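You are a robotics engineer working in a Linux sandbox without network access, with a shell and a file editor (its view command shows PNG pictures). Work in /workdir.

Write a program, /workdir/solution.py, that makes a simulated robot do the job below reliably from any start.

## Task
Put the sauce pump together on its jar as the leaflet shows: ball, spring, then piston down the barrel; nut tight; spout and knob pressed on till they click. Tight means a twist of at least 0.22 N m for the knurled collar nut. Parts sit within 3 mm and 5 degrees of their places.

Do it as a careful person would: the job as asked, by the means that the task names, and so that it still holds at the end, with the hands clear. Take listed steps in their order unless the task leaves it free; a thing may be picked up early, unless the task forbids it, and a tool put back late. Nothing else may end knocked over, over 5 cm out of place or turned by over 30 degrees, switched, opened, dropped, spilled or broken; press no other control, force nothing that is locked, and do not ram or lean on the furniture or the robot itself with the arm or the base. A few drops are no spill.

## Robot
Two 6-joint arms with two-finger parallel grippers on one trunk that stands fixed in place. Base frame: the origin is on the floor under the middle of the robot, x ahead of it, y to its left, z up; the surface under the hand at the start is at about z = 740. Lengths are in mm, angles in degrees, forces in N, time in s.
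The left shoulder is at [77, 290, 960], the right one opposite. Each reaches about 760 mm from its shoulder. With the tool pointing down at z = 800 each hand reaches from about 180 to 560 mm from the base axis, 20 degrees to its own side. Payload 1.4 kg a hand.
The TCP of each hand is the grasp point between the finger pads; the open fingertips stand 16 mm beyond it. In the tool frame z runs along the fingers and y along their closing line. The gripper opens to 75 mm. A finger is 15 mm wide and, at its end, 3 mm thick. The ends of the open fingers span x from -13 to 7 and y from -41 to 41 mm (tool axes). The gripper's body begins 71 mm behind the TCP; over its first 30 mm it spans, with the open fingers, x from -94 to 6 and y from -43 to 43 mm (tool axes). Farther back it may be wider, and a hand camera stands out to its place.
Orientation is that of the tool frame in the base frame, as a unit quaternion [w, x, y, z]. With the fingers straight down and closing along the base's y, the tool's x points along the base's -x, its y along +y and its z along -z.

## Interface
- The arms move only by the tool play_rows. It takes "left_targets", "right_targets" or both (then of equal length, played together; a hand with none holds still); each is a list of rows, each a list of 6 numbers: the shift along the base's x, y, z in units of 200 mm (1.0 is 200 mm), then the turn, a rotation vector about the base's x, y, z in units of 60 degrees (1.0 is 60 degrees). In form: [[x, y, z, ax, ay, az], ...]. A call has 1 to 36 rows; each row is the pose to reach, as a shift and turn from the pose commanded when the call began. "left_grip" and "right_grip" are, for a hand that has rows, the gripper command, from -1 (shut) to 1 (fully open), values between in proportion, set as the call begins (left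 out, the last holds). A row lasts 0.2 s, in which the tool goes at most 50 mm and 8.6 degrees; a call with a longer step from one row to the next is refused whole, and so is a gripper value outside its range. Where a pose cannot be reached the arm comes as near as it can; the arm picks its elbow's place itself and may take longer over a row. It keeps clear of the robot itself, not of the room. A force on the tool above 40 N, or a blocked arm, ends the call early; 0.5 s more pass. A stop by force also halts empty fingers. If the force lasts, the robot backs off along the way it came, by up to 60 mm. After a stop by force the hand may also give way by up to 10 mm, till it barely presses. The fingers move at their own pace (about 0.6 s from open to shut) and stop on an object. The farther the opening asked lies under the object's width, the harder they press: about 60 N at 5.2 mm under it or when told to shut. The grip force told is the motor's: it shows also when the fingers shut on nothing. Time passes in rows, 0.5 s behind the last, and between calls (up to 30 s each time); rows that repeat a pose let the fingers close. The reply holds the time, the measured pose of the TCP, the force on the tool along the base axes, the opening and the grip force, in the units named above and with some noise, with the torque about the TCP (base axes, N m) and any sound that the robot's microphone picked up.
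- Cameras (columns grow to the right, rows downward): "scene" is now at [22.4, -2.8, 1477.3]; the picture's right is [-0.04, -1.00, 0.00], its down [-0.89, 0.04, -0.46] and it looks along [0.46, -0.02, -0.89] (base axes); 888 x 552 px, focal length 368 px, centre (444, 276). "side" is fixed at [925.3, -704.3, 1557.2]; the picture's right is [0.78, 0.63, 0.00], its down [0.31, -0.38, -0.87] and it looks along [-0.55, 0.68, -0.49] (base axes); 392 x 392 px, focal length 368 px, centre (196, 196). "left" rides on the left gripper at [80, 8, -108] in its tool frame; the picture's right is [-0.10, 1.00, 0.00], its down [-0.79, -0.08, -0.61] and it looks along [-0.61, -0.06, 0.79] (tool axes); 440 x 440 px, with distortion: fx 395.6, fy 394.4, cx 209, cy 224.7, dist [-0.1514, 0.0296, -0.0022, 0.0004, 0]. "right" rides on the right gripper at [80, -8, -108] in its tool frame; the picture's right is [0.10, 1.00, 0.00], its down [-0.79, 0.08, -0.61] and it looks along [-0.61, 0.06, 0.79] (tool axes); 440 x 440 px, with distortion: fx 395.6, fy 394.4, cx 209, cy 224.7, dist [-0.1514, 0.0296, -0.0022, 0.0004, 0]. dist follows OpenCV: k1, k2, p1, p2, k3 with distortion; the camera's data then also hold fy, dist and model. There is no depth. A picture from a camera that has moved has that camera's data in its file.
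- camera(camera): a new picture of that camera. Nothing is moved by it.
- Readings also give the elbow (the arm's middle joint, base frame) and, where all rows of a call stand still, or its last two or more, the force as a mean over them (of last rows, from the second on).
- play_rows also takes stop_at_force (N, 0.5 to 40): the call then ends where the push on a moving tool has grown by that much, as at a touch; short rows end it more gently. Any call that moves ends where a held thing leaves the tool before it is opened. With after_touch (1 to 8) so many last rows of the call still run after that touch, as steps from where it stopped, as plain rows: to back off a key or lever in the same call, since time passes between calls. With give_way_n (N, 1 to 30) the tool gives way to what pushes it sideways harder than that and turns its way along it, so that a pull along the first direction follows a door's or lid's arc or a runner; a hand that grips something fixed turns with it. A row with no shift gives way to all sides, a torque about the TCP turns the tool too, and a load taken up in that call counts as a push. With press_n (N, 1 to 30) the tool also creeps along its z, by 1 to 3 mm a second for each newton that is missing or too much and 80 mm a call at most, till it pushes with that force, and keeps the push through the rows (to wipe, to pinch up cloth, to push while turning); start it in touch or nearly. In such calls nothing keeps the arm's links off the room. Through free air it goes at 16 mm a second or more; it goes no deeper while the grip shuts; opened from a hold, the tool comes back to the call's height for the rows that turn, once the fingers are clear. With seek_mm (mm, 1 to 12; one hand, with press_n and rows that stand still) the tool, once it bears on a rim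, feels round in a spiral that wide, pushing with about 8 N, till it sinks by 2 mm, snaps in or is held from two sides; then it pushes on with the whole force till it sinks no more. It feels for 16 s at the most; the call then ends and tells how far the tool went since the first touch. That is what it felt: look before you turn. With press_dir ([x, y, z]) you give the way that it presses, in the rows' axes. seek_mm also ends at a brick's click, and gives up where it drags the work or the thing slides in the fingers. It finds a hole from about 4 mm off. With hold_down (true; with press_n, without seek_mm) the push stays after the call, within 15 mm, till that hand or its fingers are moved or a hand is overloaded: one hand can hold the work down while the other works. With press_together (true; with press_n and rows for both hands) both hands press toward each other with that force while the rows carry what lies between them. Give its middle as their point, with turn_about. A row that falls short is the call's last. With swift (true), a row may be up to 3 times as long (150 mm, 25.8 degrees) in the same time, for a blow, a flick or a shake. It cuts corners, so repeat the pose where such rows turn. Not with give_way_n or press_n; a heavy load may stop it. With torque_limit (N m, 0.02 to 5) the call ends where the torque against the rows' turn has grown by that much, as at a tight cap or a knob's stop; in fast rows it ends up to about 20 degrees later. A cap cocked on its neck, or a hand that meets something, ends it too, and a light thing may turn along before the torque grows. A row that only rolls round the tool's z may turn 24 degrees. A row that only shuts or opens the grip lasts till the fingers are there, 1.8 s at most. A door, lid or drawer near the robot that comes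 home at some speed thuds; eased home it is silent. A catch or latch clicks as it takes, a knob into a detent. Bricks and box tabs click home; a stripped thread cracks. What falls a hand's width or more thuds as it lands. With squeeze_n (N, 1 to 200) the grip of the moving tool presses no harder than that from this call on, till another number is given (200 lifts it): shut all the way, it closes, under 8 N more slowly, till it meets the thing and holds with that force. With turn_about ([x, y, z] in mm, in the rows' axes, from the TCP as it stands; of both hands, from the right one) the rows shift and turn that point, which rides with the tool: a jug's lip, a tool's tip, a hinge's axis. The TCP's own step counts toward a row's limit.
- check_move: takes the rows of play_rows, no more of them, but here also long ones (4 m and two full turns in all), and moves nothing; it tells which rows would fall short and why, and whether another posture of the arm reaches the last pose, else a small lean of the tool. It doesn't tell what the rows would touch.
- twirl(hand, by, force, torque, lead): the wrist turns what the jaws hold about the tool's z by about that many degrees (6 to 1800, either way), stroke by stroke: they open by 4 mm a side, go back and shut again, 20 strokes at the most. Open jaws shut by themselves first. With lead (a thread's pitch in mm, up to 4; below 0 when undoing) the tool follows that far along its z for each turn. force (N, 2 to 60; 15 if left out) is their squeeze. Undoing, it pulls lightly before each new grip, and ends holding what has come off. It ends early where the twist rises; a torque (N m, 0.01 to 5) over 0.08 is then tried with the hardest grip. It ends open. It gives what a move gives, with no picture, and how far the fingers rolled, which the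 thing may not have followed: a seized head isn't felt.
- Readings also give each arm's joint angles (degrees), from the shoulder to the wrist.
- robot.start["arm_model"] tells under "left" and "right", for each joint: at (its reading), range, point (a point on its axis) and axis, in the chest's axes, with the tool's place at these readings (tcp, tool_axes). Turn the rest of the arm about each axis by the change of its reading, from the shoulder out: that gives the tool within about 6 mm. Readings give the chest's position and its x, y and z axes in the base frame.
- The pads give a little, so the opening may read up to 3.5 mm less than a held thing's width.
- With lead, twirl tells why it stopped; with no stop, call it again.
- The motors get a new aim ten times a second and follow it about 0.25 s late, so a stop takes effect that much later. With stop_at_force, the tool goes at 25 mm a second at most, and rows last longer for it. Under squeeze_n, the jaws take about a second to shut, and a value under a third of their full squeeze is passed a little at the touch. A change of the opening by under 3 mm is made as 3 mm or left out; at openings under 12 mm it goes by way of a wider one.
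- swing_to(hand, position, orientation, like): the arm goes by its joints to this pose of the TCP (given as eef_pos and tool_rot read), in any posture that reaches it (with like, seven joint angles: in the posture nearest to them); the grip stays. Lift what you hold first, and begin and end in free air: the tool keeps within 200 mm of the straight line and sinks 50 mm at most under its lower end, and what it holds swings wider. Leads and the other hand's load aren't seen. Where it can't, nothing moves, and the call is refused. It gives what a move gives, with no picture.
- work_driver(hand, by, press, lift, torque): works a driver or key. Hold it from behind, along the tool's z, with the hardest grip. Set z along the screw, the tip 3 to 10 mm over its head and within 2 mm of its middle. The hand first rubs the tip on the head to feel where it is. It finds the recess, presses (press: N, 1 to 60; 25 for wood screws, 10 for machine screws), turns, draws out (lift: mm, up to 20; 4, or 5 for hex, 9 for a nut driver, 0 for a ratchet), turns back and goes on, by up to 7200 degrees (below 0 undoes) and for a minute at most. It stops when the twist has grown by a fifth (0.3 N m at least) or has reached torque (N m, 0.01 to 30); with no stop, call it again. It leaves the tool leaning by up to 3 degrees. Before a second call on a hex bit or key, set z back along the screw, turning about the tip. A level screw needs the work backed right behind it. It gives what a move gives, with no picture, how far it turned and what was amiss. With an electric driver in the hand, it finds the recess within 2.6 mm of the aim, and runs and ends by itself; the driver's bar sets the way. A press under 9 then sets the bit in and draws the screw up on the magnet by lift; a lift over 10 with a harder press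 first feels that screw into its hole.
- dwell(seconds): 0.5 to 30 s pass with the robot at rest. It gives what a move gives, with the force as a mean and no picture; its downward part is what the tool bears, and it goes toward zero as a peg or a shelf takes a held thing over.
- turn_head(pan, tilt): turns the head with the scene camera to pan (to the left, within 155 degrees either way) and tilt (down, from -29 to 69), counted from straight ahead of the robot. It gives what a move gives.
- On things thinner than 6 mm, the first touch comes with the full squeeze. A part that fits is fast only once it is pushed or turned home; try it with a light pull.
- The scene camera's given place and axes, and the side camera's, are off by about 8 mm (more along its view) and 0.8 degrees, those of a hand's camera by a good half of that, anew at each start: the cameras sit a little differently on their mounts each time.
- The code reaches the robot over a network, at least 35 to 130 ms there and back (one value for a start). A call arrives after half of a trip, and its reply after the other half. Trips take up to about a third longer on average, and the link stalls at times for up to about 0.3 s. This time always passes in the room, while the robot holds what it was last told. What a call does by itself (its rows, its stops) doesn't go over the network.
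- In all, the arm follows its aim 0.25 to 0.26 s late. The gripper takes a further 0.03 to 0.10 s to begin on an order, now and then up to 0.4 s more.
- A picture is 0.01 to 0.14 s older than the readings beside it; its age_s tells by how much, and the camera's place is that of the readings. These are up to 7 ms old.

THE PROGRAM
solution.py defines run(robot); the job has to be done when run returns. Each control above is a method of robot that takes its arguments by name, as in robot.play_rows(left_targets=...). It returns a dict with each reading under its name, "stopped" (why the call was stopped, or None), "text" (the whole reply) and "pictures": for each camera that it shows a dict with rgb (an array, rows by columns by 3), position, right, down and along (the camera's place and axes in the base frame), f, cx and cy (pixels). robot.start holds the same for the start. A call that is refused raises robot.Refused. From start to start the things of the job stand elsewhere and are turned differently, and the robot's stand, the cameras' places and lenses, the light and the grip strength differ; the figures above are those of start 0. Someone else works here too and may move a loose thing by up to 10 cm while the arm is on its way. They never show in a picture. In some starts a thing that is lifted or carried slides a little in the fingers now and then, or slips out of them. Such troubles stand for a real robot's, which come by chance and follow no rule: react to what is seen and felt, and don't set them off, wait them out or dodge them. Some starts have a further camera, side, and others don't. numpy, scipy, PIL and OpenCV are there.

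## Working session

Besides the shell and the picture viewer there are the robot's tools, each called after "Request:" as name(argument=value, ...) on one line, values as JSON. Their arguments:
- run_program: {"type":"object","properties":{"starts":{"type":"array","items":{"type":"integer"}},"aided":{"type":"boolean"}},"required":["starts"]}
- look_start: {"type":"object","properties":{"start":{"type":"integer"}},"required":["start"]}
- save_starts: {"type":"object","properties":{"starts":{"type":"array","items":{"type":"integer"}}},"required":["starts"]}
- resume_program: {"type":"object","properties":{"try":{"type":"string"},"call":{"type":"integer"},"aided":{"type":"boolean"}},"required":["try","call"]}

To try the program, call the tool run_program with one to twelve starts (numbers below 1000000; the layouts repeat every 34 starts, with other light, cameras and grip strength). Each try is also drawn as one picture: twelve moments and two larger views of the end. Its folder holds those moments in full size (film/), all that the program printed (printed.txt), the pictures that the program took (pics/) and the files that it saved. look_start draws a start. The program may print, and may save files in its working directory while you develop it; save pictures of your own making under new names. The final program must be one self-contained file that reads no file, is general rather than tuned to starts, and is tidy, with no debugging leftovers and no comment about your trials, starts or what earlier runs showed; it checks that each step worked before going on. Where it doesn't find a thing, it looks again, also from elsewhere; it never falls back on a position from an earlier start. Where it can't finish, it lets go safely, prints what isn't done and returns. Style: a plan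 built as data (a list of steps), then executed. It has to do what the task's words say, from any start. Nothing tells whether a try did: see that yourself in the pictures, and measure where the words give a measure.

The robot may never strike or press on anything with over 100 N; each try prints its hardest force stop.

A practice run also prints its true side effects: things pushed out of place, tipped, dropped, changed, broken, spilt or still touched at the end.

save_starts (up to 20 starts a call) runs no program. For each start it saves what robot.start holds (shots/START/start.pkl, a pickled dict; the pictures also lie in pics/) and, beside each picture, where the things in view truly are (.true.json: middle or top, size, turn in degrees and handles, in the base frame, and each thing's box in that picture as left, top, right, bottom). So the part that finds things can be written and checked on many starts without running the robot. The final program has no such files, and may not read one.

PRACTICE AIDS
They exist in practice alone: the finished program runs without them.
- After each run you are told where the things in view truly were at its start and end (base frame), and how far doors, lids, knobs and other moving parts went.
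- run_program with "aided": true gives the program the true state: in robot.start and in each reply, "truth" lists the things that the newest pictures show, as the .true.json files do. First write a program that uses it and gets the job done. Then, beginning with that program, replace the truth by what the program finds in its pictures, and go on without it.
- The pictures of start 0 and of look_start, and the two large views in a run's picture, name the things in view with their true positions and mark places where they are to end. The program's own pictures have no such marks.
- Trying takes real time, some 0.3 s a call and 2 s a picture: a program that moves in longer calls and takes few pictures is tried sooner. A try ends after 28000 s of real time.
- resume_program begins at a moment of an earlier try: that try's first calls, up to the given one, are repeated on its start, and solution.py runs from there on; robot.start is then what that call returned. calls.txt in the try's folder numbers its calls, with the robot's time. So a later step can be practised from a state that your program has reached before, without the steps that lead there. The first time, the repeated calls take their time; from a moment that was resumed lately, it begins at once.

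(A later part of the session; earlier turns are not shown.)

```bash
cd /workdir && cp v/final_run041.py solution.py && diff -r v/src_run041 src | head -400
```

```text
diff -r v/src_run041/c_parts.py src/c_parts.py
58,59c58,59
< # The tilt at which long parts lie on a level top.
< LYING = {"barrel": 87.0, "spring": 90.0, "piston": 94.5}
---
> # The tilt at which round parts lie on their side.
> LYING = {"barrel": 87.0, "spring": 90.0, "piston": 94.5, "nut": 90.0, "knob": 90.0, "bush": 131.0}
61c61,62
< LYING_ON = {"barrel": [(5, 16), (100, 21)], "spring": [(2, 11.5), (62, 11.5)], "piston": [(14, 11.8), (84, 6)]}
---
> LYING_ON = {"barrel": [(5, 16), (100, 21)], "spring": [(2, 11.5), (62, 11.5)], "piston": [(14, 11.8), (84, 6)],
>             "nut": [(0, 27.7), (31, 27.9)], "knob": [(0, 17.7), (14, 17.9)]}
diff -r v/src_run041/h_find.py src/h_find.py
12a13
>     perches: tuple = ()  # the things on top of which it may have come to lie
18,22c19,23
<     "lid": Looks("white", (0, 0, 12), 90, 0.4, (), (20, 165)),
<     "nut": Looks("black", (0, 0, 20), 45, 0.4, (18,), (90, 180)),
<     "bush": Looks("yellow", (0, 0, 12), 32, 0.4, (32,), (132, 180)),
<     "knob": Looks("brown", (0, 0, 13), 28, 0.3, (27,), (90, 180)),
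<     "piston": Looks("blue", (0, 0, 8), 18, 0.2, (LYING["piston"],), (50, 72)),
---
>     "lid": Looks("white", (0, 0, 12), 90, 0.4, (), (20, 42), perches=("jar", "ring")),
>     "nut": Looks("black", (0, 0, 20), 45, 0.4, (18,), (90, 180), perches=("lid",)),
>     "bush": Looks("yellow", (0, 0, 12), 32, 0.4, (32,), (LYING["bush"], 180), perches=("lid",)),
>     "knob": Looks("brown", (0, 0, 13), 28, 0.3, (27,), (90, 180), perches=("lid",)),
>     "piston": Looks("blue", (0, 0, 8), 18, 0.2, (LYING["piston"],), (50, 72), perches=("lid",)),
25,26c26,27
<     "spring": Looks("wire", (0, 0, 32), 24, 0.6, (LYING["spring"],)),
<     "ball": Looks("mirror", (0, 0, 7.5), 13, least_worth=0.68),
---
>     "spring": Looks("wire", (0, 0, 32), 24, 0.6, (LYING["spring"],), perches=("lid",)),
>     "ball": Looks("mirror", (0, 0, 7.5), 13, least_worth=0.68, perches=("lid",)),
28a30
> TOPS = {"lid": (67, 52, 12), "jar": (65, 50, 120), "ring": (32, 32, 28)}  # half length, half width, height
36,38c38,41
<         for yaw in np.arange(0, period, 12 if SHAPES[name].size > 30 else 24) if period else [0.0]:
<             for sense in (1, -1) if turns and tilt == 90 else (1,):
<                 yield about(2, yaw) @ about(0, sense * float(tilt))
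---
>         yaws = np.arange(0, period, 12 if SHAPES[name].size > 30 else 24) if period else [0.0]
>         edges = np.arange(0, 360, 45 if name == "lid" else 180) if turns and tilt else [0]
>         for yaw, edge in itertools.product(yaws, edges):
>             yield about(2, yaw + edge) @ about(0, float(tilt)) @ about(2, -float(edge))
84c87,159
<     def unexplained(self, picture, name):
---
>     def top_of(self, perch):
>         return place_of(self.belief.where(perch), TOPS[perch][2] * UP)[2]
> 
>     def over(self, perch, points):
>         """Which points lie over a thing's top."""
>         return np.all(np.abs(carry(inverse(self.belief.where(perch)), points)[..., :2]) < TOPS[perch][:2], -1)
> 
>     def perches(self, name):
>         return [perch for perch in LOOKS[name].perches
>                 if perch in self.eyes.sure and tilt_of(self.belief.where(perch)) < 4]
> 
>     def floor_under(self, name, point):
>         """The height of what a thing rests on at this point."""
>         for perch in self.perches(name):
>             if point[2] > self.top_of(perch) - 12 and self.over(perch, point[None])[0]:
>                 return self.top_of(perch)
>         return BOARD_Z if self.off_board(point[None])[0] < 0 else TABLE_Z
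> 
>     def doubtful(self, name, T):
>         """Whether a thing at this pose may be leaning by more than one distant look tells."""
>         if tilt_of(T) % 180 > 1 or T[2, 3] > BOARD_Z + 18:
>             return True
>         return name in SQUAT and -7 < self.off_board(T[None, :3, 3])[0] < SHAPES[name].solids[0].reach + 5
> 
>     def freedom(self, name, T):
>         """How far from a first guess the thing may be."""
>         slack = 3 + SHAPES[name].size / 25
>         if not self.doubtful(name, T):
>             spread = spread_of(slack, 0.1, 0.05, 6)
>         elif name in LYING and abs(tilt_of(T) - LYING[name]) < 12:
>             spread = spread_of(slack, 2.5, 3.5, 10)
>         else:
>             spread = spread_of(slack, 6 if name == "lid" else 2.5, 0.05 if name == "ball" else 10, 10)
>         if not SHAPES[name].turns:
>             keep = np.eye(6) - np.pad(0.95 * np.outer(T[:3, 2], T[:3, 2]), (3, 0))
>             spread = keep @ spread @ keep.T
>         lever = moved_to(place_of(T, SHAPES[name].middle), T[:3, 3])
>         return lever @ spread @ lever.T
> 
>     def find(self, picture, name, near=None):
>         """Searches a picture for a thing, if given near a (point, distance); tells whether it is there."""
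>         looks, worth, T = LOOKS[name], 0.0, None
>         for perch in (None, *self.perches(name)):
>             search = Search(self, picture, name, perch, near)
>             for tilts, handicap in (((0,), 0.0), (looks.tilts, 0.02), (looks.rare_tilts, 0.08)):
>                 handicap += 0.03 * bool(perch)
>                 if tilts and worth < 0.9 - 1.5 * handicap:
>                     best = search.best_fit(tilts)
>                     if best[0] - handicap > worth:
>                         worth, T = best[0] - handicap, best[1]
>         note("find", name, "%.2f" % worth, T is not None and (T[:3, 3], round(tilt_of(T))))
>         if worth < looks.least_worth:
>             return False
>         self.belief.put(name, T, self.freedom(name, T) + spread_of(8, 0, 0, 0))
>         self.eyes.track(picture, [name])
>         return True
> 
> 
> class Search:
>     """One picture being searched for one thing: on the board and the table, or else on a perch."""
> 
>     def __init__(self, finder, picture, name, perch, near):
>         self.finder, self.belief, self.picture = finder, finder.belief, picture
>         self.name, self.shape, self.looks, self.perch = name, SHAPES[name], LOOKS[name], perch
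>         self.floors = [finder.top_of(perch)] if perch else [BOARD_Z, TABLE_Z]
>         self.into_camera = inverse(self.belief.where(picture.camera))
>         self.free = self.unexplained()
>         self.seeds = self.find_seeds(near)
> 
>     def outline(self, points):
>         return cv2.convexHull(np.rint(self.picture.project(points)).astype(np.int32))
> 
>     def unexplained(self):
86,93c161,168
<         into_camera, free = inverse(self.belief.where(picture.camera)), np.ones(picture.clear.shape, np.uint8)
<         for other in self.space.things():
<             if other not in (name, "board"):
<                 for rim in SHAPES[other].rims:
<                     points = carry(into_camera @ self.belief.where(other), rim)
<                     if points[:, 2].min() > 20:
<                         hull = cv2.convexHull(np.rint(picture.project(points)).astype(np.int32))
<                         cv2.polylines(cv2.fillConvexPoly(free, hull, 0), [hull], True, 0, 3)
---
>         free = np.ones(self.picture.clear.shape, np.uint8)
>         for other in set(self.finder.space.things()) - {self.name, "board"}:
>             for rim in SHAPES[other].rims:
>                 rim = carry(self.belief.where(other), rim)
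>                 points = carry(self.into_camera, rim)
>                 if points[:, 2].min() > 20 and (not self.perch or rim[:, 2].max() > self.floors[0] + 6):
>                     hull = self.outline(points)
>                     cv2.polylines(cv2.fillConvexPoly(free, hull, 0), [hull], True, 0, 3)
96c171
<     def seeds(self, picture, name, free, near):
---
>     def find_seeds(self, near):
98,99c173
<         looks, into_camera = LOOKS[name], inverse(self.belief.where(picture.camera))
<         step = 2
---
>         picture, looks, step = self.picture, self.looks, 2
101,103c175,177
<         ground = self.on_level(picture, uv, BOARD_Z + looks.mark[2] / 2)
<         depths = carry(into_camera, ground)[..., 2]
<         wanted = (self.off_board(ground) < (480 if name == "leaflet" else 200)) & (ground[..., 0] > 130)
---
>         ground = self.finder.on_level(picture, uv, self.floors[0] + looks.mark[2] / 2)
>         depths = carry(self.into_camera, ground)[..., 2]
>         wanted = (self.finder.off_board(ground) < (480 if self.name == "leaflet" else 200)) & (ground[..., 0] > 130)
104a179,180
>         if self.perch:
>             wanted &= self.finder.over(self.perch, ground)
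112c188
<         strength = (own * free)[::step, ::step].astype(np.float32)
---
>         strength = (own * self.free)[::step, ::step].astype(np.float32)
114,115c190,192
<         ground_near = cv2.GaussianBlur(picture.ground[::step, ::step], (0, 0), width)
<         peaks *= wanted * ramp(ground_near, 0.0, 0.5)
---
>         peaks *= wanted
>         if not self.perch:
>             peaks *= ramp(cv2.GaussianBlur(picture.ground[::step, ::step], (0, 0), width), 0.0, 0.5)
123c200
<     def resting(self, picture, name, R, uv):
---
>     def resting(self, R, uv):
125,129c202,208
<         mark, low = R @ LOOKS[name].mark, R @ SHAPES[name].lowest(R)
<         for floor in (BOARD_Z, TABLE_Z):
<             T = pose(R, self.on_level(picture, uv, floor + mark[2] - low[2]) - mark)
<             under = T[:3, 3] + (R @ SHAPES[name].middle if tilt_of(T) % 180 < 1 else low)
<             if self.off_board(under[None])[0] < 0:
---
>         mark, low = R @ self.looks.mark, R @ self.shape.lowest(R)
>         if self.perch and self.name == "lid":
>             low = low / 3  # a lid that is askew on the jar hangs partly inside it
>         for floor in self.floors:
>             T = pose(R, self.finder.on_level(self.picture, uv, floor + mark[2] - low[2]) - mark)
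>             under = T[:3, 3] + (R @ self.shape.middle if tilt_of(T) % 180 < 1 else low)
>             if self.finder.off_board(under[None])[0] < 0:
133c212
<     def candidates(self, picture, name, seeds, tilts):
---
>     def candidates(self, tilts):
135,137c214,216
<         shape, into_camera, found = SHAPES[name], inverse(self.belief.where(picture.camera)), []
<         for uv, R in itertools.product(seeds, attitudes(name, tilts)):
<             view = View(picture, shape, into_camera @ self.resting(picture, name, R, uv))
---
>         found = []
>         for uv, R in itertools.product(self.seeds, attitudes(self.name, tilts)):
>             view = View(self.picture, self.shape, self.into_camera @ self.resting(R, uv))
140c219
<             reach = max(0.45 * LOOKS[name].size, 0.3 * shape.size) * picture.focal[0] / view.depth
---
>             reach = max(0.45 * self.looks.size, 0.3 * self.shape.size) * self.picture.focal[0] / view.depth
145c224
<             found.append((score.max(), self.resting(picture, name, R, uv + shifts[score.argmax()])))
---
>             found.append((score.max(), self.resting(R, uv + shifts[score.argmax()])))
148,183c227,242
<     def doubtful(self, name, T):
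<         """Whether a thing at this pose may be leaning by more than one distant look tells."""
<         if tilt_of(T) % 180 > 1:
<             return True
<         return name in SQUAT and -7 < self.off_board(T[None, :3, 3])[0] < SHAPES[name].solids[0].reach + 5
< 
<     def freedom(self, name, T):
<         """How far from a first guess the thing may be."""
<         slack = 3 + SHAPES[name].size / 25
<         if not self.doubtful(name, T):
<             spread = spread_of(slack, 0.1, 0.05, 6)
<         elif name in LYING and abs(tilt_of(T) - LYING[name]) < 12:
<             spread = spread_of(slack, 2.5, 3.5, 10)
<         else:
<             spread = spread_of(slack, 2.5, 10, 10)
<         if not SHAPES[name].turns:
<             keep = np.eye(6) - np.pad(0.95 * np.outer(T[:3, 2], T[:3, 2]), (3, 0))
<             spread = keep @ spread @ keep.T
<         lever = moved_to(place_of(T, SHAPES[name].middle), T[:3, 3])
<         return lever @ spread @ lever.T
< 
<     @staticmethod
<     def stands_out(picture, shape, T, free):
<         """What share of the unexplained pixels round a thing's outline show bare board or table."""
<         inside = np.zeros(free.shape, np.uint8)
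<         for rim in shape.rims:
<             cv2.fillConvexPoly(inside, cv2.convexHull(np.rint(picture.project(carry(T, rim))).astype(np.int32)), 1)
<         around = (cv2.dilate(inside, disk(11)) > cv2.dilate(inside, disk(5))) & (free > 0) & (picture.clear > 9e3)
<         return (picture.ground[around].sum() + 3) / (around.sum() + 5)
< 
<     def best_fit(self, picture, name, poses, free):
<         """(worth, fit, pose tried) for the best of the first few poses."""
<         best, others, shape = (0, None, None), self.eyes.hiders(name, picture.camera), SHAPES[name]
<         into_camera = inverse(self.belief.where(picture.camera))
<         axes = in_axes(into_camera[:3, :3])
<         for T in poses[:5]:
---
>     def stands_out(self, T):
>         """What share of the unexplained pixels round the thing's outline show bare board or table."""
>         if self.perch or self.name == "leaflet":
>             return 1.0
>         inside = np.zeros(self.free.shape, np.uint8)
>         for rim in self.shape.rims:
>             cv2.fillConvexPoly(inside, self.outline(carry(T, rim)), 1)
>         around = cv2.dilate(inside, disk(11)) > cv2.dilate(inside, disk(5))
>         around &= (self.free > 0) & (self.picture.clear > 9e3)
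>         return (self.picture.ground[around].sum() + 3) / (around.sum() + 5)
> 
>     def best_fit(self, tilts):
>         """(worth, pose) of the best fit that begins at one of these tilts."""
>         picture, name, shape, into_camera = self.picture, self.name, self.shape, self.into_camera
>         best, others, axes = (0, None), self.finder.eyes.hiders(name, picture.camera), in_axes(into_camera[:3, :3])
>         for T in self.candidates(tilts)[:5]:
185,189c244,246
<             spread = axes @ (self.freedom(name, T) + H @ self.belief.P @ H.T) @ axes.T
<             spread += fit_noise(shape, into_camera @ T)
<             fit = fit_shape(picture, shape, into_camera @ T, spread, others)
<             if fit and fit.share > 0.3 and fit.colour > LOOKS[name].least_colour:
<                 apart = 1.0 if name == "leaflet" else self.stands_out(picture, shape, fit.T, free)
---
>             spread = axes @ (self.finder.freedom(name, T) + H @ self.belief.P @ H.T) @ axes.T
>             fit = fit_shape(picture, shape, into_camera @ T, spread + fit_noise(shape, into_camera @ T), others)
>             if fit and fit.share > 0.3 and fit.colour > self.looks.least_colour:
191,192c248,250
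<                          + 0.6 * min(apart - 0.8, 0) - 0.002 * fit.surprise)
<                 best = max(best, (worth, fit, T), key=lambda option: option[0])
---
>                          + 0.6 * min(self.stands_out(fit.T) - 0.8, 0) - 0.002 * fit.surprise)
>                 if worth > best[0]:
>                     best = worth, self.settled(T, inverse(into_camera) @ fit.T)
195,214c253,260
<     def find(self, picture, name, near=None):
<         """Searches a picture for a thing, if given near a (point, distance); tells whether it is there."""
<         free = self.unexplained(picture, name)
<         seeds = self.seeds(picture, name, free, near)
<         worth, fit, T = 0.0, None, None
<         for tilts, handicap in (((0,), 0.0), (LOOKS[name].tilts, 0.02), (LOOKS[name].rare_tilts, 0.08)):
<             if tilts and worth < 0.9 - 1.5 * handicap:
<                 best = self.best_fit(picture, name, self.candidates(picture, name, seeds, tilts), free)
<                 if best[0] - handicap > worth:
<                     worth, fit, T = best[0] - handicap, *best[1:]
<         note("find", name, len(seeds), fit and "%.2f: %.2f/%.2f/%.2f" % (worth, fit.matched, fit.colour, fit.share))
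<         if worth < LOOKS[name].least_worth:
<             return False
<         R = (self.belief.where(picture.camera) @ fit.T)[:3, :3]
<         if not self.doubtful(name, T):
<             R = turn_onto(R[:, 2], T[:3, 2]) @ R
<         T = self.resting(picture, name, R, picture.project(place_of(fit.T, LOOKS[name].mark)))
<         self.belief.put(name, T, self.freedom(name, T) + spread_of(8, 0, 0, 0))
<         self.eyes.track(picture, [name])
<         return True
---
>     def settled(self, guess, fitted):
>         """The fitted pose, moved along the line of sight until it rests; the lid's size tells its distance."""
>         R = fitted[:3, :3]
>         if not self.finder.doubtful(self.name, guess):
>             R = turn_onto(R[:, 2], guess[:3, 2]) @ R
>         elif self.name == "lid" and self.perch:
>             return fitted
>         return self.resting(R, self.picture.project(place_of(self.into_camera @ fitted, self.looks.mark)))
diff -r v/src_run041/h_scout.py src/h_scout.py
70c70
<                 floor = min(BOARD_Z, TABLE_Z, key=lambda z: abs(z - T[2, 3]))
---
>                 floor = min(BOARD_Z, TABLE_Z, self.finder.floor_under(name, T[:3, 3]), key=lambda z: abs(z - T[2, 3]))
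72c72,73
<                 self.belief.insist(self.belief.jacobian(name, T[:3, 3])[2:5], residual, [0.6, 1.0, 1.0])
---
>                 if abs(residual[0]) < (3.5 if name == "lid" and floor > BOARD_Z else 10):
>                     self.belief.insist(self.belief.jacobian(name, T[:3, 3])[2:5], residual, [0.6, 1.0, 1.0])
77c78
<         """Takes in that both ends of a lying part rest on the table or the board, if they nearly do."""
---
>         """Takes in that both ends of a lying part rest on what is under them, if they nearly do."""
82c83
<             gap = point[2] - (BOARD_Z if self.finder.off_board(point[None])[0] < 0 else TABLE_Z)
---
>             gap = point[2] - self.finder.floor_under(name, point)
diff -r v/src_run041/i_grasp.py src/i_grasp.py
29c29
< # Long parts that have tipped over are taken from the side.
---
> # Parts that have tipped over are taken from the side.
33a34,36
>     "nut": [Hold(55.8, 2, 29, 40)],
>     "knob": [Hold(35.8, 1, 14.5, 60)],
>     "bush": [Hold(21, 12, 23, 40), Hold(41, 6.5, 11.2, 30, 0.5)],
122c125,126
<         for depth in (4.0, 5.2, 6.5, 8.5):
---
>         depths, swings = ((5.2, 7.0, 9.5, 13.0), [0]) if name in SQUAT else ((4.0, 5.2, 6.5, 8.5), SWINGS)
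>         for depth in depths:
127c131
<                        for grasp in rated(name, hold, T, 1 + ((lean - 90) / 60) ** 2, 1.6) for swing in SWINGS]
---
>                        for grasp in rated(name, hold, T, 1 + ((lean - 90) / 60) ** 2, 1.6) for swing in swings]
134c138
<     return name in LYING and 35 < tilt_of(T) < 145
---
>     return name in LYING and tilt_of(T) > 42
204c208,209
<         best, spins = None, SIDE_SPINS + heading(T[2, :3])
---
>         best, upside_down = None, tilt_of(T) > 155
>         spins = SPINS if upside_down else SIDE_SPINS + heading(T[2, :3])
206c211
<             if best is None or grasp.cost + 0.3 < best.cost:
---
>             if (best is None or grasp.cost + 0.3 < best.cost) and not (upside_down and grasp.swing):
```

```bash
cd /workdir && cat src/i_grasp.py src/g_space.py
```

```text
# ---------------------------------------------------------------- grasps

@dataclass(frozen=True)
class Hold:
    """Where the pads may bear on a part (heights in its frame), and how hard."""
    width: float
    low: float
    high: float
    squeeze: float
    cost: float = 0.0
    inset: float = 0.0  # how much farther than usual from the pads' edges it has to sit

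    @property
    def middle(self):
        return (self.low + self.high) / 2 * UP


HOLDS = {
    "lid": [Hold(42.6, 14, 32, 60)],
    "barrel": [Hold(42, 100, 110, 45), Hold(32, 55, 85, 40, 2.0)],
    "ball": [Hold(15, 7.5, 7.5, 10)],
    "spring": [Hold(23, 42, 64, 18)],
    "piston": [Hold(12, 60, 84, 45)],
    "bush": [Hold(21, 12, 23, 40), Hold(41, 6.5, 11.2, 30, 1.0)],
    "nut": [Hold(55.8, 6, 31, 40)],
    "spout": [Hold(25.7, 6, 26, 60), Hold(9.6, 27.8, 36, 60, 0.8)],
    "knob": [Hold(35.8, 1, 14.5, 60)],
}
# Parts that have tipped over are taken from the side.
SIDE_HOLDS = {
    "barrel": [Hold(42, 100, 110, 60), Hold(32, 72, 96, 50), Hold(32, 40, 64, 40), Hold(32, 8, 32, 50, 0.5)],
    "spring": [Hold(23, 40, 64, 18), Hold(23, 0, 24, 18)],
    "piston": [Hold(12, 58, 82, 50), Hold(12, 30, 54, 50), Hold(23.6, 1.5, 14, 50, 0.3)],
    "nut": [Hold(55.8, 2, 29, 40)],
    "knob": [Hold(35.8, 1, 14.5, 60)],
    "bush": [Hold(21, 12, 23, 40), Hold(41, 6.5, 11.2, 30, 0.5)],
}
TURNING_HOLD = Hold(55.8, 6, 31, 20, inset=3.5)
LEANS = (0, 10, 20, 28, 35, 42, 52, 64, 76, 88, -15, -30, -45, -58, -72, -88)
SIDE_LEANS = (40, 46, 52, 58, 66, 76, 88, 102, 110, 117, 123, 129, 135, 140, 145)
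SIDE_SPINS = np.array([0.0, 5, -5, 10, -10, 15, -15, 21, -21, 28, -28, 45, -45, 70, -70])
SWINGS = (0, 18, -18, 35, -35)
FINGERTIP = np.array([(5.2, 0, 16), (-9, 0, 16)])
# The edges of a finger's pad in the tool frame: x * a + z * b stays under c.
PAD_EDGES = np.array([(0, 1, 16), (1, 0, 5.2), (-0.79, 0.61, 16.9), (0, -1, 14)])
SPINS = np.arange(0.0, 360, 12)
LONGEST_STROKE = 150.0
STOP_COST = 2.5
APPROACH = np.array([0.0, 12, 26, 40])
DROPS = np.array([0.0, 1.5, 3, 5, 8, 12])


@dataclass(frozen=True)
class Grasp:
    hold: Hold
    T: np.ndarray  # the tool's pose in the part's frame
    cost: float
    spare: float = 22.0  # how much wider than the part the fingers open
    swing: float = 0.0   # how far the closing fingers swing a lying part round
    hand: str = None

    @property
    def opening(self):
        return min(self.hold.width + self.spare + 0.45 * abs(self.swing), OPEN)

    @property
    def ready(self):
        """The tool's pose in the part's frame before the fingers close."""
        R = rot(self.swing * np.cross(self.T[:3, 1], UP))
        return pose(R, self.hold.middle - R @ self.hold.middle) @ self.T


@dataclass(frozen=True)
class Seat:
    """Where a part is to be put, in the frame of its holder."""
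    holder: str
    T: np.ndarray
    mouth: float = 0.0        # how far above its seat the part first meets it
    spins: tuple = None       # the turns about its axis that will do; None for any
    least_drop: float = 0.0   # how far above its seat the fingers have to let go
    guide: str = None         # the thing whose tip it meets first, if that is not its holder
    facing: str = None        # the thing whose x axis it has to point along


def bearing(hold, T):
    """Heights along a hold, and how well each lies on the pads of tools at T (part's frame)."""
    heights = np.linspace(hold.low, hold.high, 25)
    on_pad = carry(inverse(T), np.outer(heights, UP))
    inside = np.min(PAD_EDGES[:, 2] - on_pad[..., ::2] @ PAD_EDGES[:, :2].T, -1)
    return heights, ramp(inside - hold.inset, 0.5, 4.5)


def rated(name, hold, T, cost, least=3.5):
    """The grasp with the cost of a short bearing added, as a list that is empty if it will not do."""
    length = max(hold.high - hold.low, 8)
    firmness = bearing(hold, T)[1].mean() * length
    own = cloud_clearance(gripper_clouds(hold.width + 4), T[None], [(SHAPES[name], pose(), 0.0)])
    if firmness < least or own[0] < 1.4:
        return []
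    return [Grasp(hold, T, hold.cost + cost + 11 / min(firmness, 14) - 11 / min(length, 14))]


@functools.lru_cache(None)
def grasps(name, *holds):
    """For each lean of the tool some grasps, from shallow to firm, cheapest first."""
    found = []
    spots = np.array(list(itertools.product(np.arange(-12, 6.0), [0], np.arange(-2, 24.0))))
    for hold, lean in itertools.product(holds or HOLDS[name], LEANS):
        R = about(1, -float(lean)) @ DOWN
        T = pose(R, hold.middle - spots @ R.T)
        firmness = bearing(hold, T)[1].mean(1) * max(hold.high - hold.low, 8)
        order = np.argsort(-carry(T, FINGERTIP)[..., 2].min(1) - 0.3 * firmness)
        for i in {order[np.argmax(firmness[order] >= level)] for level in (3.5, 5, 7, 10, 14)}:
            found += rated(name, hold, T[i], (lean / 35) ** 2 + 0.5 * (lean < 0))
    return sorted(found, key=lambda grasp: grasp.cost)


@functools.lru_cache(None)
def side_grasps(name):
    """For each hold and lean, grasps whose fingertips pass the part's axis by little, cheapest first."""
    families = []
    for hold, lean, flip in itertools.product(SIDE_HOLDS[name], SIDE_LEANS, (0.0, 180.0)):
        R, family = about(1, float(lean)) @ about(2, flip) @ DOWN, []
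        swing_cost = 0.08 if hold.high - hold.low > 20 else 0.25  # a short piece may wedge instead
        depths, swings = ((5.2, 7.0, 9.5, 13.0), [0]) if name in SQUAT else ((4.0, 5.2, 6.5, 8.5), SWINGS)
        for depth in depths:
            T = pose(R, [-depth - np.min(FINGERTIP @ R[0]), 0, 0])
            heights, weights = bearing(Hold(0, -40, 40, 0), T)
            T = shifted(T, hold.middle - heights @ weights / weights.sum() * UP)
            family += [replace(grasp, cost=grasp.cost + abs(swing) * swing_cost, spare=15, swing=swing)
                       for grasp in rated(name, hold, T, 1 + ((lean - 90) / 60) ** 2, 1.6) for swing in swings]
        if family:
            families.append(sorted(family, key=lambda grasp: grasp.cost))
    return sorted(families, key=lambda family: family[0].cost)


def tipped(name, T):
    return name in LYING and tilt_of(T) > 42


def spun(T, spins, G):
    return T @ pose(about(2, np.asarray(spins, float))) @ G


class Planner:
    """Chooses the hand and the grasp with which a part can be both taken and put."""

    def __init__(self, space):
        self.space, self.belief = space, space.belief
        self.memo = {}
        self.tried = []  # (part, hand, tool pose) of each attempt to take or put something

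    def seat_pose(self, seat):
        T = self.belief.frame(seat.holder) @ seat.T
        if seat.facing:
            T = T @ pose(about(2, heading(self.belief.where(seat.facing)[:3, 0] @ T[:3, :3])))
        return T

    def reach_cost(self, hand, tools, heights):
        """Grows as the joints near their ends and as the wrist twists."""
        motors, rooms = zip(*[self.belief.motors_for(hand, raised(tools, h)) for h in heights])
        lowest = carry(tools, np.vstack(gripper_pieces(20)))[..., 2].min(1) + min(heights)
        room = np.where(lowest > TABLE_Z - 3, np.min(rooms, 0), 0)
        twist = np.abs(motors[0][:, 4:]) @ [1 / 120, 1 / 300]
        return np.where(room > 2, np.maximum(14 - room, 0) ** 2 / 70 + twist, np.inf)

    def repeat_cost(self, name, hand, tools):
        """Makes another attempt go another way."""
        steps = [difference(tools, T) for part, by, T in self.tried if (part, by) == (name, hand)]
        return sum(2.0 * (norm(step[:, :3]) < 20) * (norm(step[:, 3:]) < 14) for step in steps)

    def clearances(self, hand, tools, heights, gap, obstacles):
        """The least distance of an arm from things, its tool being at these heights over each pose."""
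        clouds = gripper_clouds(gap)
        best = cloud_clearance(clouds[:2] + clouds[7:], raised(tools, heights[0]), obstacles)
        for h in heights:
            some = best > 0
            if some.any():
                motors = self.belief.motors_for(hand, raised(tools[some], h))[0]
                best[some] = np.minimum(best[some], self.space.clearance(hand, motors, clouds, obstacles))
        return best

    def pick_costs(self, name, T, hand, grasp, spins):
        """What it costs to take the part at T with the grasp turned about its axis."""
        tools, others = spun(T, spins, grasp.ready), self.space.obstacles(without=(name,))
        cost, own = self.reach_cost(hand, tools, APPROACH[[0, -1]]), [(SHAPES[name], T, 0.0)]
        some = np.flatnonzero(cost < np.inf)
        closing = gripper_clouds(grasp.hold.width + 4)
        for things, least in [(others[1:], 0.0)] + [(own, 1.3)] * bool(SHAPES[name].turns):
            if len(some):  # the closing fingers may meet nothing but the hold
                cost[some[cloud_clearance(closing, tools[some], things) < least]] = np.inf
                some = np.flatnonzero(cost < np.inf)
        if len(some):
            gaps = self.clearances(hand, tools[some], APPROACH, grasp.opening, others + own)
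            least = 0.2 if self.space.cramped else 1.2
            cost[some] += np.where(gaps > least, np.maximum(5 - gaps, 0) ** 2 / 12, np.inf)
            some = np.flatnonzero(cost < np.inf)
        if len(some) and grasp.swing:
            swung = tools[some] @ inverse(grasp.T)
            cost[some[cloud_clearance([Cloud(SHAPES[name].points)], swung, others[1:]) < -1]] = np.inf
        cameras = (raised(tools, APPROACH[-1]) @ self.belief.value[hand])[:, :3, 3]
        sight = np.linspace(cameras, place_of(T, SHAPES[name].middle), 30)[:20]
        cost += 3 * ramp(TRUNK.distance(sight).min(0), 12, -4)  # the trunk should not hide the part
        return grasp.cost + cost + self.repeat_cost(name, hand, tools)

    def side_pick(self, name, T, hand, family):
        """The best of a family of grasps for a tipped part, turned about its axis, or None."""
        best, upside_down = None, tilt_of(T) > 155
        spins = SPINS if upside_down else SIDE_SPINS + heading(T[2, :3])
        for grasp in family:
            if (best is None or grasp.cost + 0.3 < best.cost) and not (upside_down and grasp.swing):
                cost = self.pick_costs(name, T, hand, grasp, spins)
                if cost.min() < (best.cost if best else np.inf):
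                    best = replace(grasp, T=spun(pose(), spins[cost.argmin()], grasp.T), cost=cost.min(), hand=hand)
        return best

    def put_costs(self, name, hand, hold, tools, seat):
        """Costs, and the heights above the seat at which the fingers have to let go."""
        cramped, roll = self.space.cramped, np.abs(tools[:, 2, 1])
        cost = self.reach_cost(hand, tools, (seat.least_drop, seat.mouth + 14))
        cost += np.where(roll < (0.7 if cramped else 0.42), 8 * roll ** 2, np.inf)  # no finger under the part
        obstacles = self.space.obstacles(without=(name,))
        drops = np.full(len(tools), np.inf)
        for drop in seat.least_drop + DROPS[DROPS <= (12 if seat.holder else 8 if cramped else 3)]:
            some = np.flatnonzero((cost < np.inf) & (drops == np.inf))
            for spare in (0, 12):
                if len(some):
                    some = some[self.clearances(hand, tools[some], [drop], hold.width + spare, obstacles) > 1]
            drops[some] = drop
        return cost + (drops - seat.least_drop) / 3 + self.repeat_cost(name, hand, tools), drops

    def best_put(self, name, grasp, seat):
        """(cost, turn about the seat's axis, height at which to let go) for a grasp."""
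        spins = SPINS if seat.spins is None else np.array(seat.spins, float)
        tools = spun(self.seat_pose(seat), spins, grasp.T)
        cost, drops = self.put_costs(name, grasp.hand, grasp.hold, tools, seat)
        return cost.min(), spins[cost.argmin()], drops[cost.argmin()]

    def remembered(self, key, work):
        if key not in self.memo:
            self.memo[key] = work()
        return self.memo[key]

    def from_above(self, name, T, grasp, hand, seat, limit):
        """The grasp turned about an upright part in the way that suits both ends best, or None."""
        spins = SPINS + (heading(T[2, :3]) if tilt_of(T) > 8 else 0.0)
        cost = self.remembered((id(grasp), hand, T.tobytes()),
                               lambda: self.pick_costs(name, T, hand, grasp, spins))
        spins, cost = spins[cost < limit], cost[cost < limit]
        if len(spins) == 0:
            return None
        if seat.spins is None:
            cost = cost + self.remembered((id(grasp), hand, seat.holder, seat.T.tobytes()),
                                          lambda: self.best_put(name, replace(grasp, hand=hand), seat)[0])
        else:
            tools = [spun(self.seat_pose(seat), spins + spin, grasp.T) for spin in seat.spins]
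            cost = cost + np.min([self.put_costs(name, hand, grasp.hold, t, seat)[0] for t in tools], 0)
        return replace(grasp, T=spun(pose(), spins[cost.argmin()], grasp.T), cost=cost.min(), hand=hand)

    def from_the_side(self, name, T, family, hand, seat, limit):
        """The grasp of a family that suits a tipped part best, with the cost of both ends, or None."""
        grasp = self.remembered((id(family), hand, T.tobytes()), lambda: self.side_pick(name, T, hand, family))
        if grasp is None or grasp.cost >= limit:
            return None
        return replace(grasp, cost=grasp.cost + self.best_put(name, grasp, seat)[0])

    def choose(self, name, T, seat, limit):
        """The best grasp for taking a part from the pose T to a seat, or None."""
        best, lying = None, tipped(name, T)
        take, kinds = (self.from_the_side, side_grasps(name)) if lying else (self.from_above, grasps(name))
        for kind, hand in itertools.product(kinds, BASES):
            if (kind[0] if lying else kind).cost + 0.2 >= limit:
                break
            grasp = take(name, T, kind, hand, seat, limit)
            if grasp and grasp.cost < limit:
                best, limit = grasp, grasp.cost
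        return best

    def free_spots(self, name, count):
        """Places on the board with room round them, best those that suit the arms at both ends."""
        grid = itertools.product(np.arange(-120, 121, 20), np.arange(-380, 381, 20), [0])
        grid = np.array(list(grid))
        spots, to_edge = carry(self.belief.where("board"), grid), np.min([150, 420] - np.abs(grid[:, :2]), 1)
        room = np.min([shape.distance(carry(inverse(X), spots + z * UP))
                       for shape, X, _ in self.space.obstacles(without=(name, "board"))[1:] for z in (10, 60)], 0)
        room = np.min([room, spots[:, 0] - 190, to_edge + 40], 0) - SHAPES[name].radius
        ends = [self.belief.where(thing)[:3, 3] for thing in (name, "jar")]
        bases = [min(BASES.values(), key=lambda base: norm(base - end)) for end in ends]
        cost = sum(np.square((norm((spots - base)[:, :2]) - 370) / 70) for base in bases)
        cost = np.where(room > 12, cost + np.square(np.maximum(75 - room, 0) / 25), np.inf)
        chosen = []
        while len(chosen) < count and cost.min() < np.inf:
            chosen.append(spots[cost.argmin()])
            cost[norm(spots - chosen[-1]) < 70] = np.inf
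        return chosen

    def stopovers(self, name, lying):
        """Poses in which a part may be set down on its way: upright, then perhaps lying."""
        spots = self.remembered(name, lambda: self.free_spots(name, 4))
        for spot in spots:
            for yaw in np.arange(0.0, 360 / SHAPES[name].turns, 60) if SHAPES[name].turns else [0.0]:
                R = about(2, yaw) @ about(1, STANDING.get(name, 0.0))
                yield Seat(None, pose(R, spot - R[2] @ SHAPES[name].lowest(R) * UP),
                           spins=(0,) if SHAPES[name].turns else None)
        for spot, yaw in itertools.product(spots[:3], (180, 225, 135, 270, 90, 315, 45, 0)) if lying else ():
            R = about(2, float(yaw)) @ about(1, LYING[name])
            middle, low = R @ SHAPES[name].middle, R[2] @ SHAPES[name].lowest(R)
            yield Seat(None, pose(R, spot - [middle[0], middle[1], low - 0.3]))

    def best_way(self, name, T, seat, limit, stops):
        """(cost, first grasp, where that puts the part) with at most so many stopovers, or None."""
        direct = self.choose(name, T, seat, min(limit, 16.0))
        best, limit = ((direct.cost, direct, seat), direct.cost) if direct else (None, limit)
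        for stop in self.stopovers(name, stops > 1 and tipped(name, T)) if stops else ():
            if limit < STOP_COST + 1.5 + 3.5 * tipped(name, stop.T):
                break
            first = self.choose(name, T, stop, limit - STOP_COST - 0.5)
            rest = first and self.best_way(name, stop.T, seat, limit - first.cost - STOP_COST,
                                           int(tipped(name, stop.T)))
            if rest:
                best = first.cost + STOP_COST + rest[0], first, stop
                limit = best[0] - 1
        return best

    def next_move(self, name, seat):
        """(grasp, seat) for a part's next move: to its seat if that goes well, else to a stopover."""
        for cramped in (False, True):
            self.space.cramped, self.memo, T = cramped, {}, self.belief.where(name)
            best = self.best_way(name, T, seat, 36.0, 2 * (name != "ball"))
            if name == "spring" and tipped(name, T):
                T = T @ pose(about(0, 180.0), 2 * SHAPES[name].middle)
                other_end = self.best_way(name, T, seat, best[0] if best else 36.0, 2)
                if other_end:
                    best = other_end
                    self.belief.place(name, T, np.zeros((6, 6)), like=name)
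            if best:
                return best[1:]
        raise Failed(f"no grasp takes the {name} to its place")

    def next_stop(self, name, grasp, seat, planned):
        """For a part that is held: where it was to go if it can be put there, else a stopover."""
        self.memo, held = {}, replace(grasp, T=inverse(self.belief.value[name]))
        if planned and self.best_put(name, held, planned)[0] < np.inf:
            return planned
        for cramped in (False, True):
            self.space.cramped = cramped
            options = [(self.best_put(name, held, stop)[0] + 3 * tipped(name, stop.T), stop)
                       for stop in self.stopovers(name, name in LYING)]
            stops = [stop for cost, stop in sorted(options, key=lambda option: option[0]) if cost < np.inf]
            if stops:
                useful = (stop for stop in stops[:8] if seat and self.choose(name, stop.T, seat, 16.0))
                return next(useful, stops[0])
        raise Failed(f"the {name} cannot be put down as it is held")

    def strokes(self, name, sinks):
        """(grasp, turns about its axis) with the longest way through which a hand can turn a part."""
        T, step = pose(p=self.belief.where(name)[:3, 3]), 6.0
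        spins, best = np.arange(0, 360, step), (0, None, None)
        obstacles = self.space.obstacles(without=(name,))
        for grasp, hand in itertools.product(grasps(name, TURNING_HOLD), BASES):
            if LONGEST_STROKE - 25 * grasp.cost <= best[0]:
                break
            tools = spun(T, spins, grasp.T)
            free = self.reach_cost(hand, tools, (-sinks, 0, 20)) < 2.2
            if free.any():
                free[free] = self.clearances(hand, tools[free], (-sinks, 0), OPEN, obstacles) > 1.5
            for run in np.split(np.arange(2 * len(spins)), np.flatnonzero(~np.tile(free, 2))):
                spare = max(0, len(run) - 2 - int(LONGEST_STROKE / step)) // 2
                run = run[1 + spare:len(run) - spare]
                worth = step * (len(run) - 1) - 25 * grasp.cost
                if len(run) > 5 and (best[1] is None or worth > best[0]):
                    best = worth, replace(grasp, hand=hand), step * run[::-1]
        if best[1] is None:
            raise Failed(f"no hand can turn the {name}")
        return best[1:]


# ---------------------------------------------------------------- free space

ROOMY = 25.0  # clearances are not measured beyond this


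def cloud_clearance(clouds, T, obstacles):
    """For each tool pose, the least distance of the clouds from the obstacles."""
    best = np.full(len(T), ROOMY)
    centres, radii = np.array([c.centre for c in clouds]), np.array([c.radius for c in clouds])
    for shape, X, extra in obstacles:
        relative = inverse(X) @ T
        bounds = shape.distance(carry(relative, centres)) - radii - extra
        for cloud, bound in zip(clouds, bounds.T):
            some = np.flatnonzero((bound < best) & (best > -3))
            if len(some):
                d = shape.distance(carry(relative[some], cloud.points)).min(1) - cloud.padding - extra
                best[some] = np.minimum(best[some], d)
    return best


def parked(hand):
    """Motor angles that keep an arm beside the board and out of the head camera's view."""
    turn = about(2, 68.0 if hand == "left" else -68.0)
    return solve(hand, pose(turn @ DOWN, BASES[hand] + turn @ [290, 0, 40]))[0]


class Space:
    """Tells where an arm can be, and finds its ways."""

    def __init__(self, rig):
        self.rig, self.belief = rig, rig.belief
        self.random = np.random.RandomState(1)
        self.cramped = False  # whether a part can be had only by keeping less distance

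    def things(self):
        return [name for name in SHAPES if name in self.belief.value]

    def obstacles(self, hand=None, without=()):
        """The room as (shape, pose, extra distance to keep), less what the hand holds."""
        found, extra = [(TABLE, pose(), 0.0)], {"leaflet": 3.0 if self.cramped else 9.0}
        for name in self.things():
            if name not in without and (hand is None or self.belief.holder[name] != hand):
                found.append((SHAPES[name], self.belief.where(name), extra.get(name, 0.0)))
        return found

    def arm_obstacles(self, hand, motors=None):
        points, axes, T = self.belief.arm_at(hand, self.belief.links[hand] if motors is None else motors)
        return [(Boxes(gripper_pieces(self.rig.gap(hand))), T, 12.0),
                (Balls(link_balls(points, axes), LINKS[:, 2]), pose(), 12.0)]

    def load(self, hand):
        return [Cloud(carry(self.belief.value[name], SHAPES[name].points))
                for name in self.things() if self.belief.holder[name] == hand]

    def clearance(self, hand, motors, clouds, obstacles):
        """For motor angles, the least distance of the arm and its clouds from anything."""
        points, axes, T = self.belief.arm_at(hand, motors)
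        best = cloud_clearance(clouds, T, obstacles)
        balls = link_balls(points, axes)[:, 6:]
        for shape, X, extra in obstacles:
            best = np.minimum(best, (shape.distance(carry(inverse(X), balls)) - LINKS[6:, 2]).min(1) - extra)
        # The robot judges its distance from itself by its readings.
        points, axes, T = chain(hand, motors)
        own = Boxes(gripper_pieces(OPEN)[4:]).distance(carry(inverse(T), link_balls(points, axes)))
        own = np.min([(own - LINKS[:, 2])[:, :FAR_FROM_HAND].min(1),
                      cloud_clearance(clouds[:4], T, [(TRUNK, pose(), 10.5)]),
                      cloud_clearance(clouds[4:], T, [(TRUNK, pose(), 0.0)])], 0)
        return np.minimum(best, np.maximum(2 * own - 1, own - 1))

    def route(self, hand, goal, margin=14.0):
        """A path of motor angles to the goal that keeps clear of everything, or None."""
        start = self.rig.commanded(hand)
        clouds = gripper_clouds(self.rig.gap(hand)) + self.load(hand)
        obstacles = self.obstacles(hand) + self.arm_obstacles(OTHER[hand])
        ends = np.array([start, goal])
        at_ends = self.clearance(hand, ends, clouds, obstacles)
        places = self.belief.arm_at(hand, ends)[2]

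        def free(a, b):
            count = int(max(np.abs(b - a) @ [0.8, 0.8, 0.6, 0.4, 0.4, 0.2], 3))
            motors = np.linspace(a, b, count)[1:]
            for some in (motors[::5], motors):
                away = norm(forward(hand, some)[:, None, :3, 3] - forward(hand, ends)[:, :3, 3])
                need = np.minimum(margin, np.min(at_ends - 1.5 + 0.15 * away, 1))
                if (self.clearance(hand, some, clouds, obstacles) < need).any():
                    return False
            return True

        def way_out(motors, T):
            """The end itself, then poses above and behind it that are reached freely."""
            yield motors
            back = -T[:3, 2]
            for offset in (50 * UP, 50 * back, 110 * UP, 110 * unit(back + UP), 170 * unit(back + UP)):
                q, room = self.belief.motors_for(hand, shifted(T, offset))
                if room > 1 and free(motors, q):
                    yield q

        if free(start, goal):
            return [goal]
        outs, ins = list(way_out(start, places[0])), list(way_out(goal, places[1]))
        pairs = sorted(itertools.product(range(len(outs)), range(len(ins))), key=sum)
        for i, j in pairs[1:]:
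            if free(outs[i], ins[j]):
                return [outs[i], ins[j], goal]
        for tries in range(160):
            a, b = outs[self.random.randint(len(outs))], ins[self.random.randint(len(ins))]
            lift = self.random.uniform(0, 1) * np.array([0, -25, -10, 10, 0, 0])
            wander = self.random.randn(6) * np.array([15, 10, 15, 15, 5, 25]) * min(1.5, 0.3 + tries / 50)
            via = [a + share * (b - a) + lift + wander for share in ((0.2, 0.8) if tries % 2 else (0.5,))]
            if room_of(np.array(via)).min() > 2 and all(map(free, [a, *via], [*via, b])):
                return [a, *via, b, goal]
        return None

    def travel(self, hand, goal, **options):
        """Moves an arm to the motor angles by a free way."""
        if np.abs(goal - self.rig.commanded(hand)).max() < 0.05:
            return
        for margin in (14.0, 22.0, 6.0):
            path = self.route(hand, goal, margin)
            if path and self.rig.allows(hand, paced(hand, [self.rig.commanded(hand), *path], 42)):
                for leg in path:
                    if np.abs(leg - self.rig.commanded(hand)).max() > 0.05:
                        self.rig.go(hand, [leg], hold=int(leg is goal), **options)
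                return
        raise NoWay(f"no free way for the {hand} arm")

    def travel_to_any(self, hand, goals):
        """Moves an arm to one of the first goals; tells whether it could."""
        for goal in itertools.islice(goals, 0, 16, 4):
            try:
                self.travel(hand, goal)
                return True
            except NoWay:
                continue
        return False

    def back_off(self, hand):
        """Lifts a hand until it is no longer close to anything."""
        for _ in range(4):
            clouds = gripper_clouds(self.rig.gap(hand)) + self.load(hand)
            if self.clearance(hand, self.belief.links[hand][None], clouds, self.obstacles(hand)) > 10:
                break
            self.rig.rise(hand, 30)

    def park(self, hand):
        try:
            self.travel(hand, parked(hand))
        except NoWay:
            self.back_off(hand)
            self.travel(OTHER[hand], parked(OTHER[hand]))
            self.travel(hand, parked(hand))

    def reach(self, hand, tools):
        """Travels to the first tool pose, with the other arm out of the way of them all."""
        motors, other = self.belief.motors_for(hand, np.array(tools))[0], OTHER[hand]
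        clouds = gripper_clouds(OPEN) + self.load(hand)
        if (self.clearance(hand, motors, clouds, self.arm_obstacles(other)).min() < 24
                or self.route(hand, motors[0], 22.0) is None):
            self.park(other)
        try:
            self.travel(hand, motors[0])
        except NoWay:
            self.park(other)
            self.travel(hand, motors[0])
```

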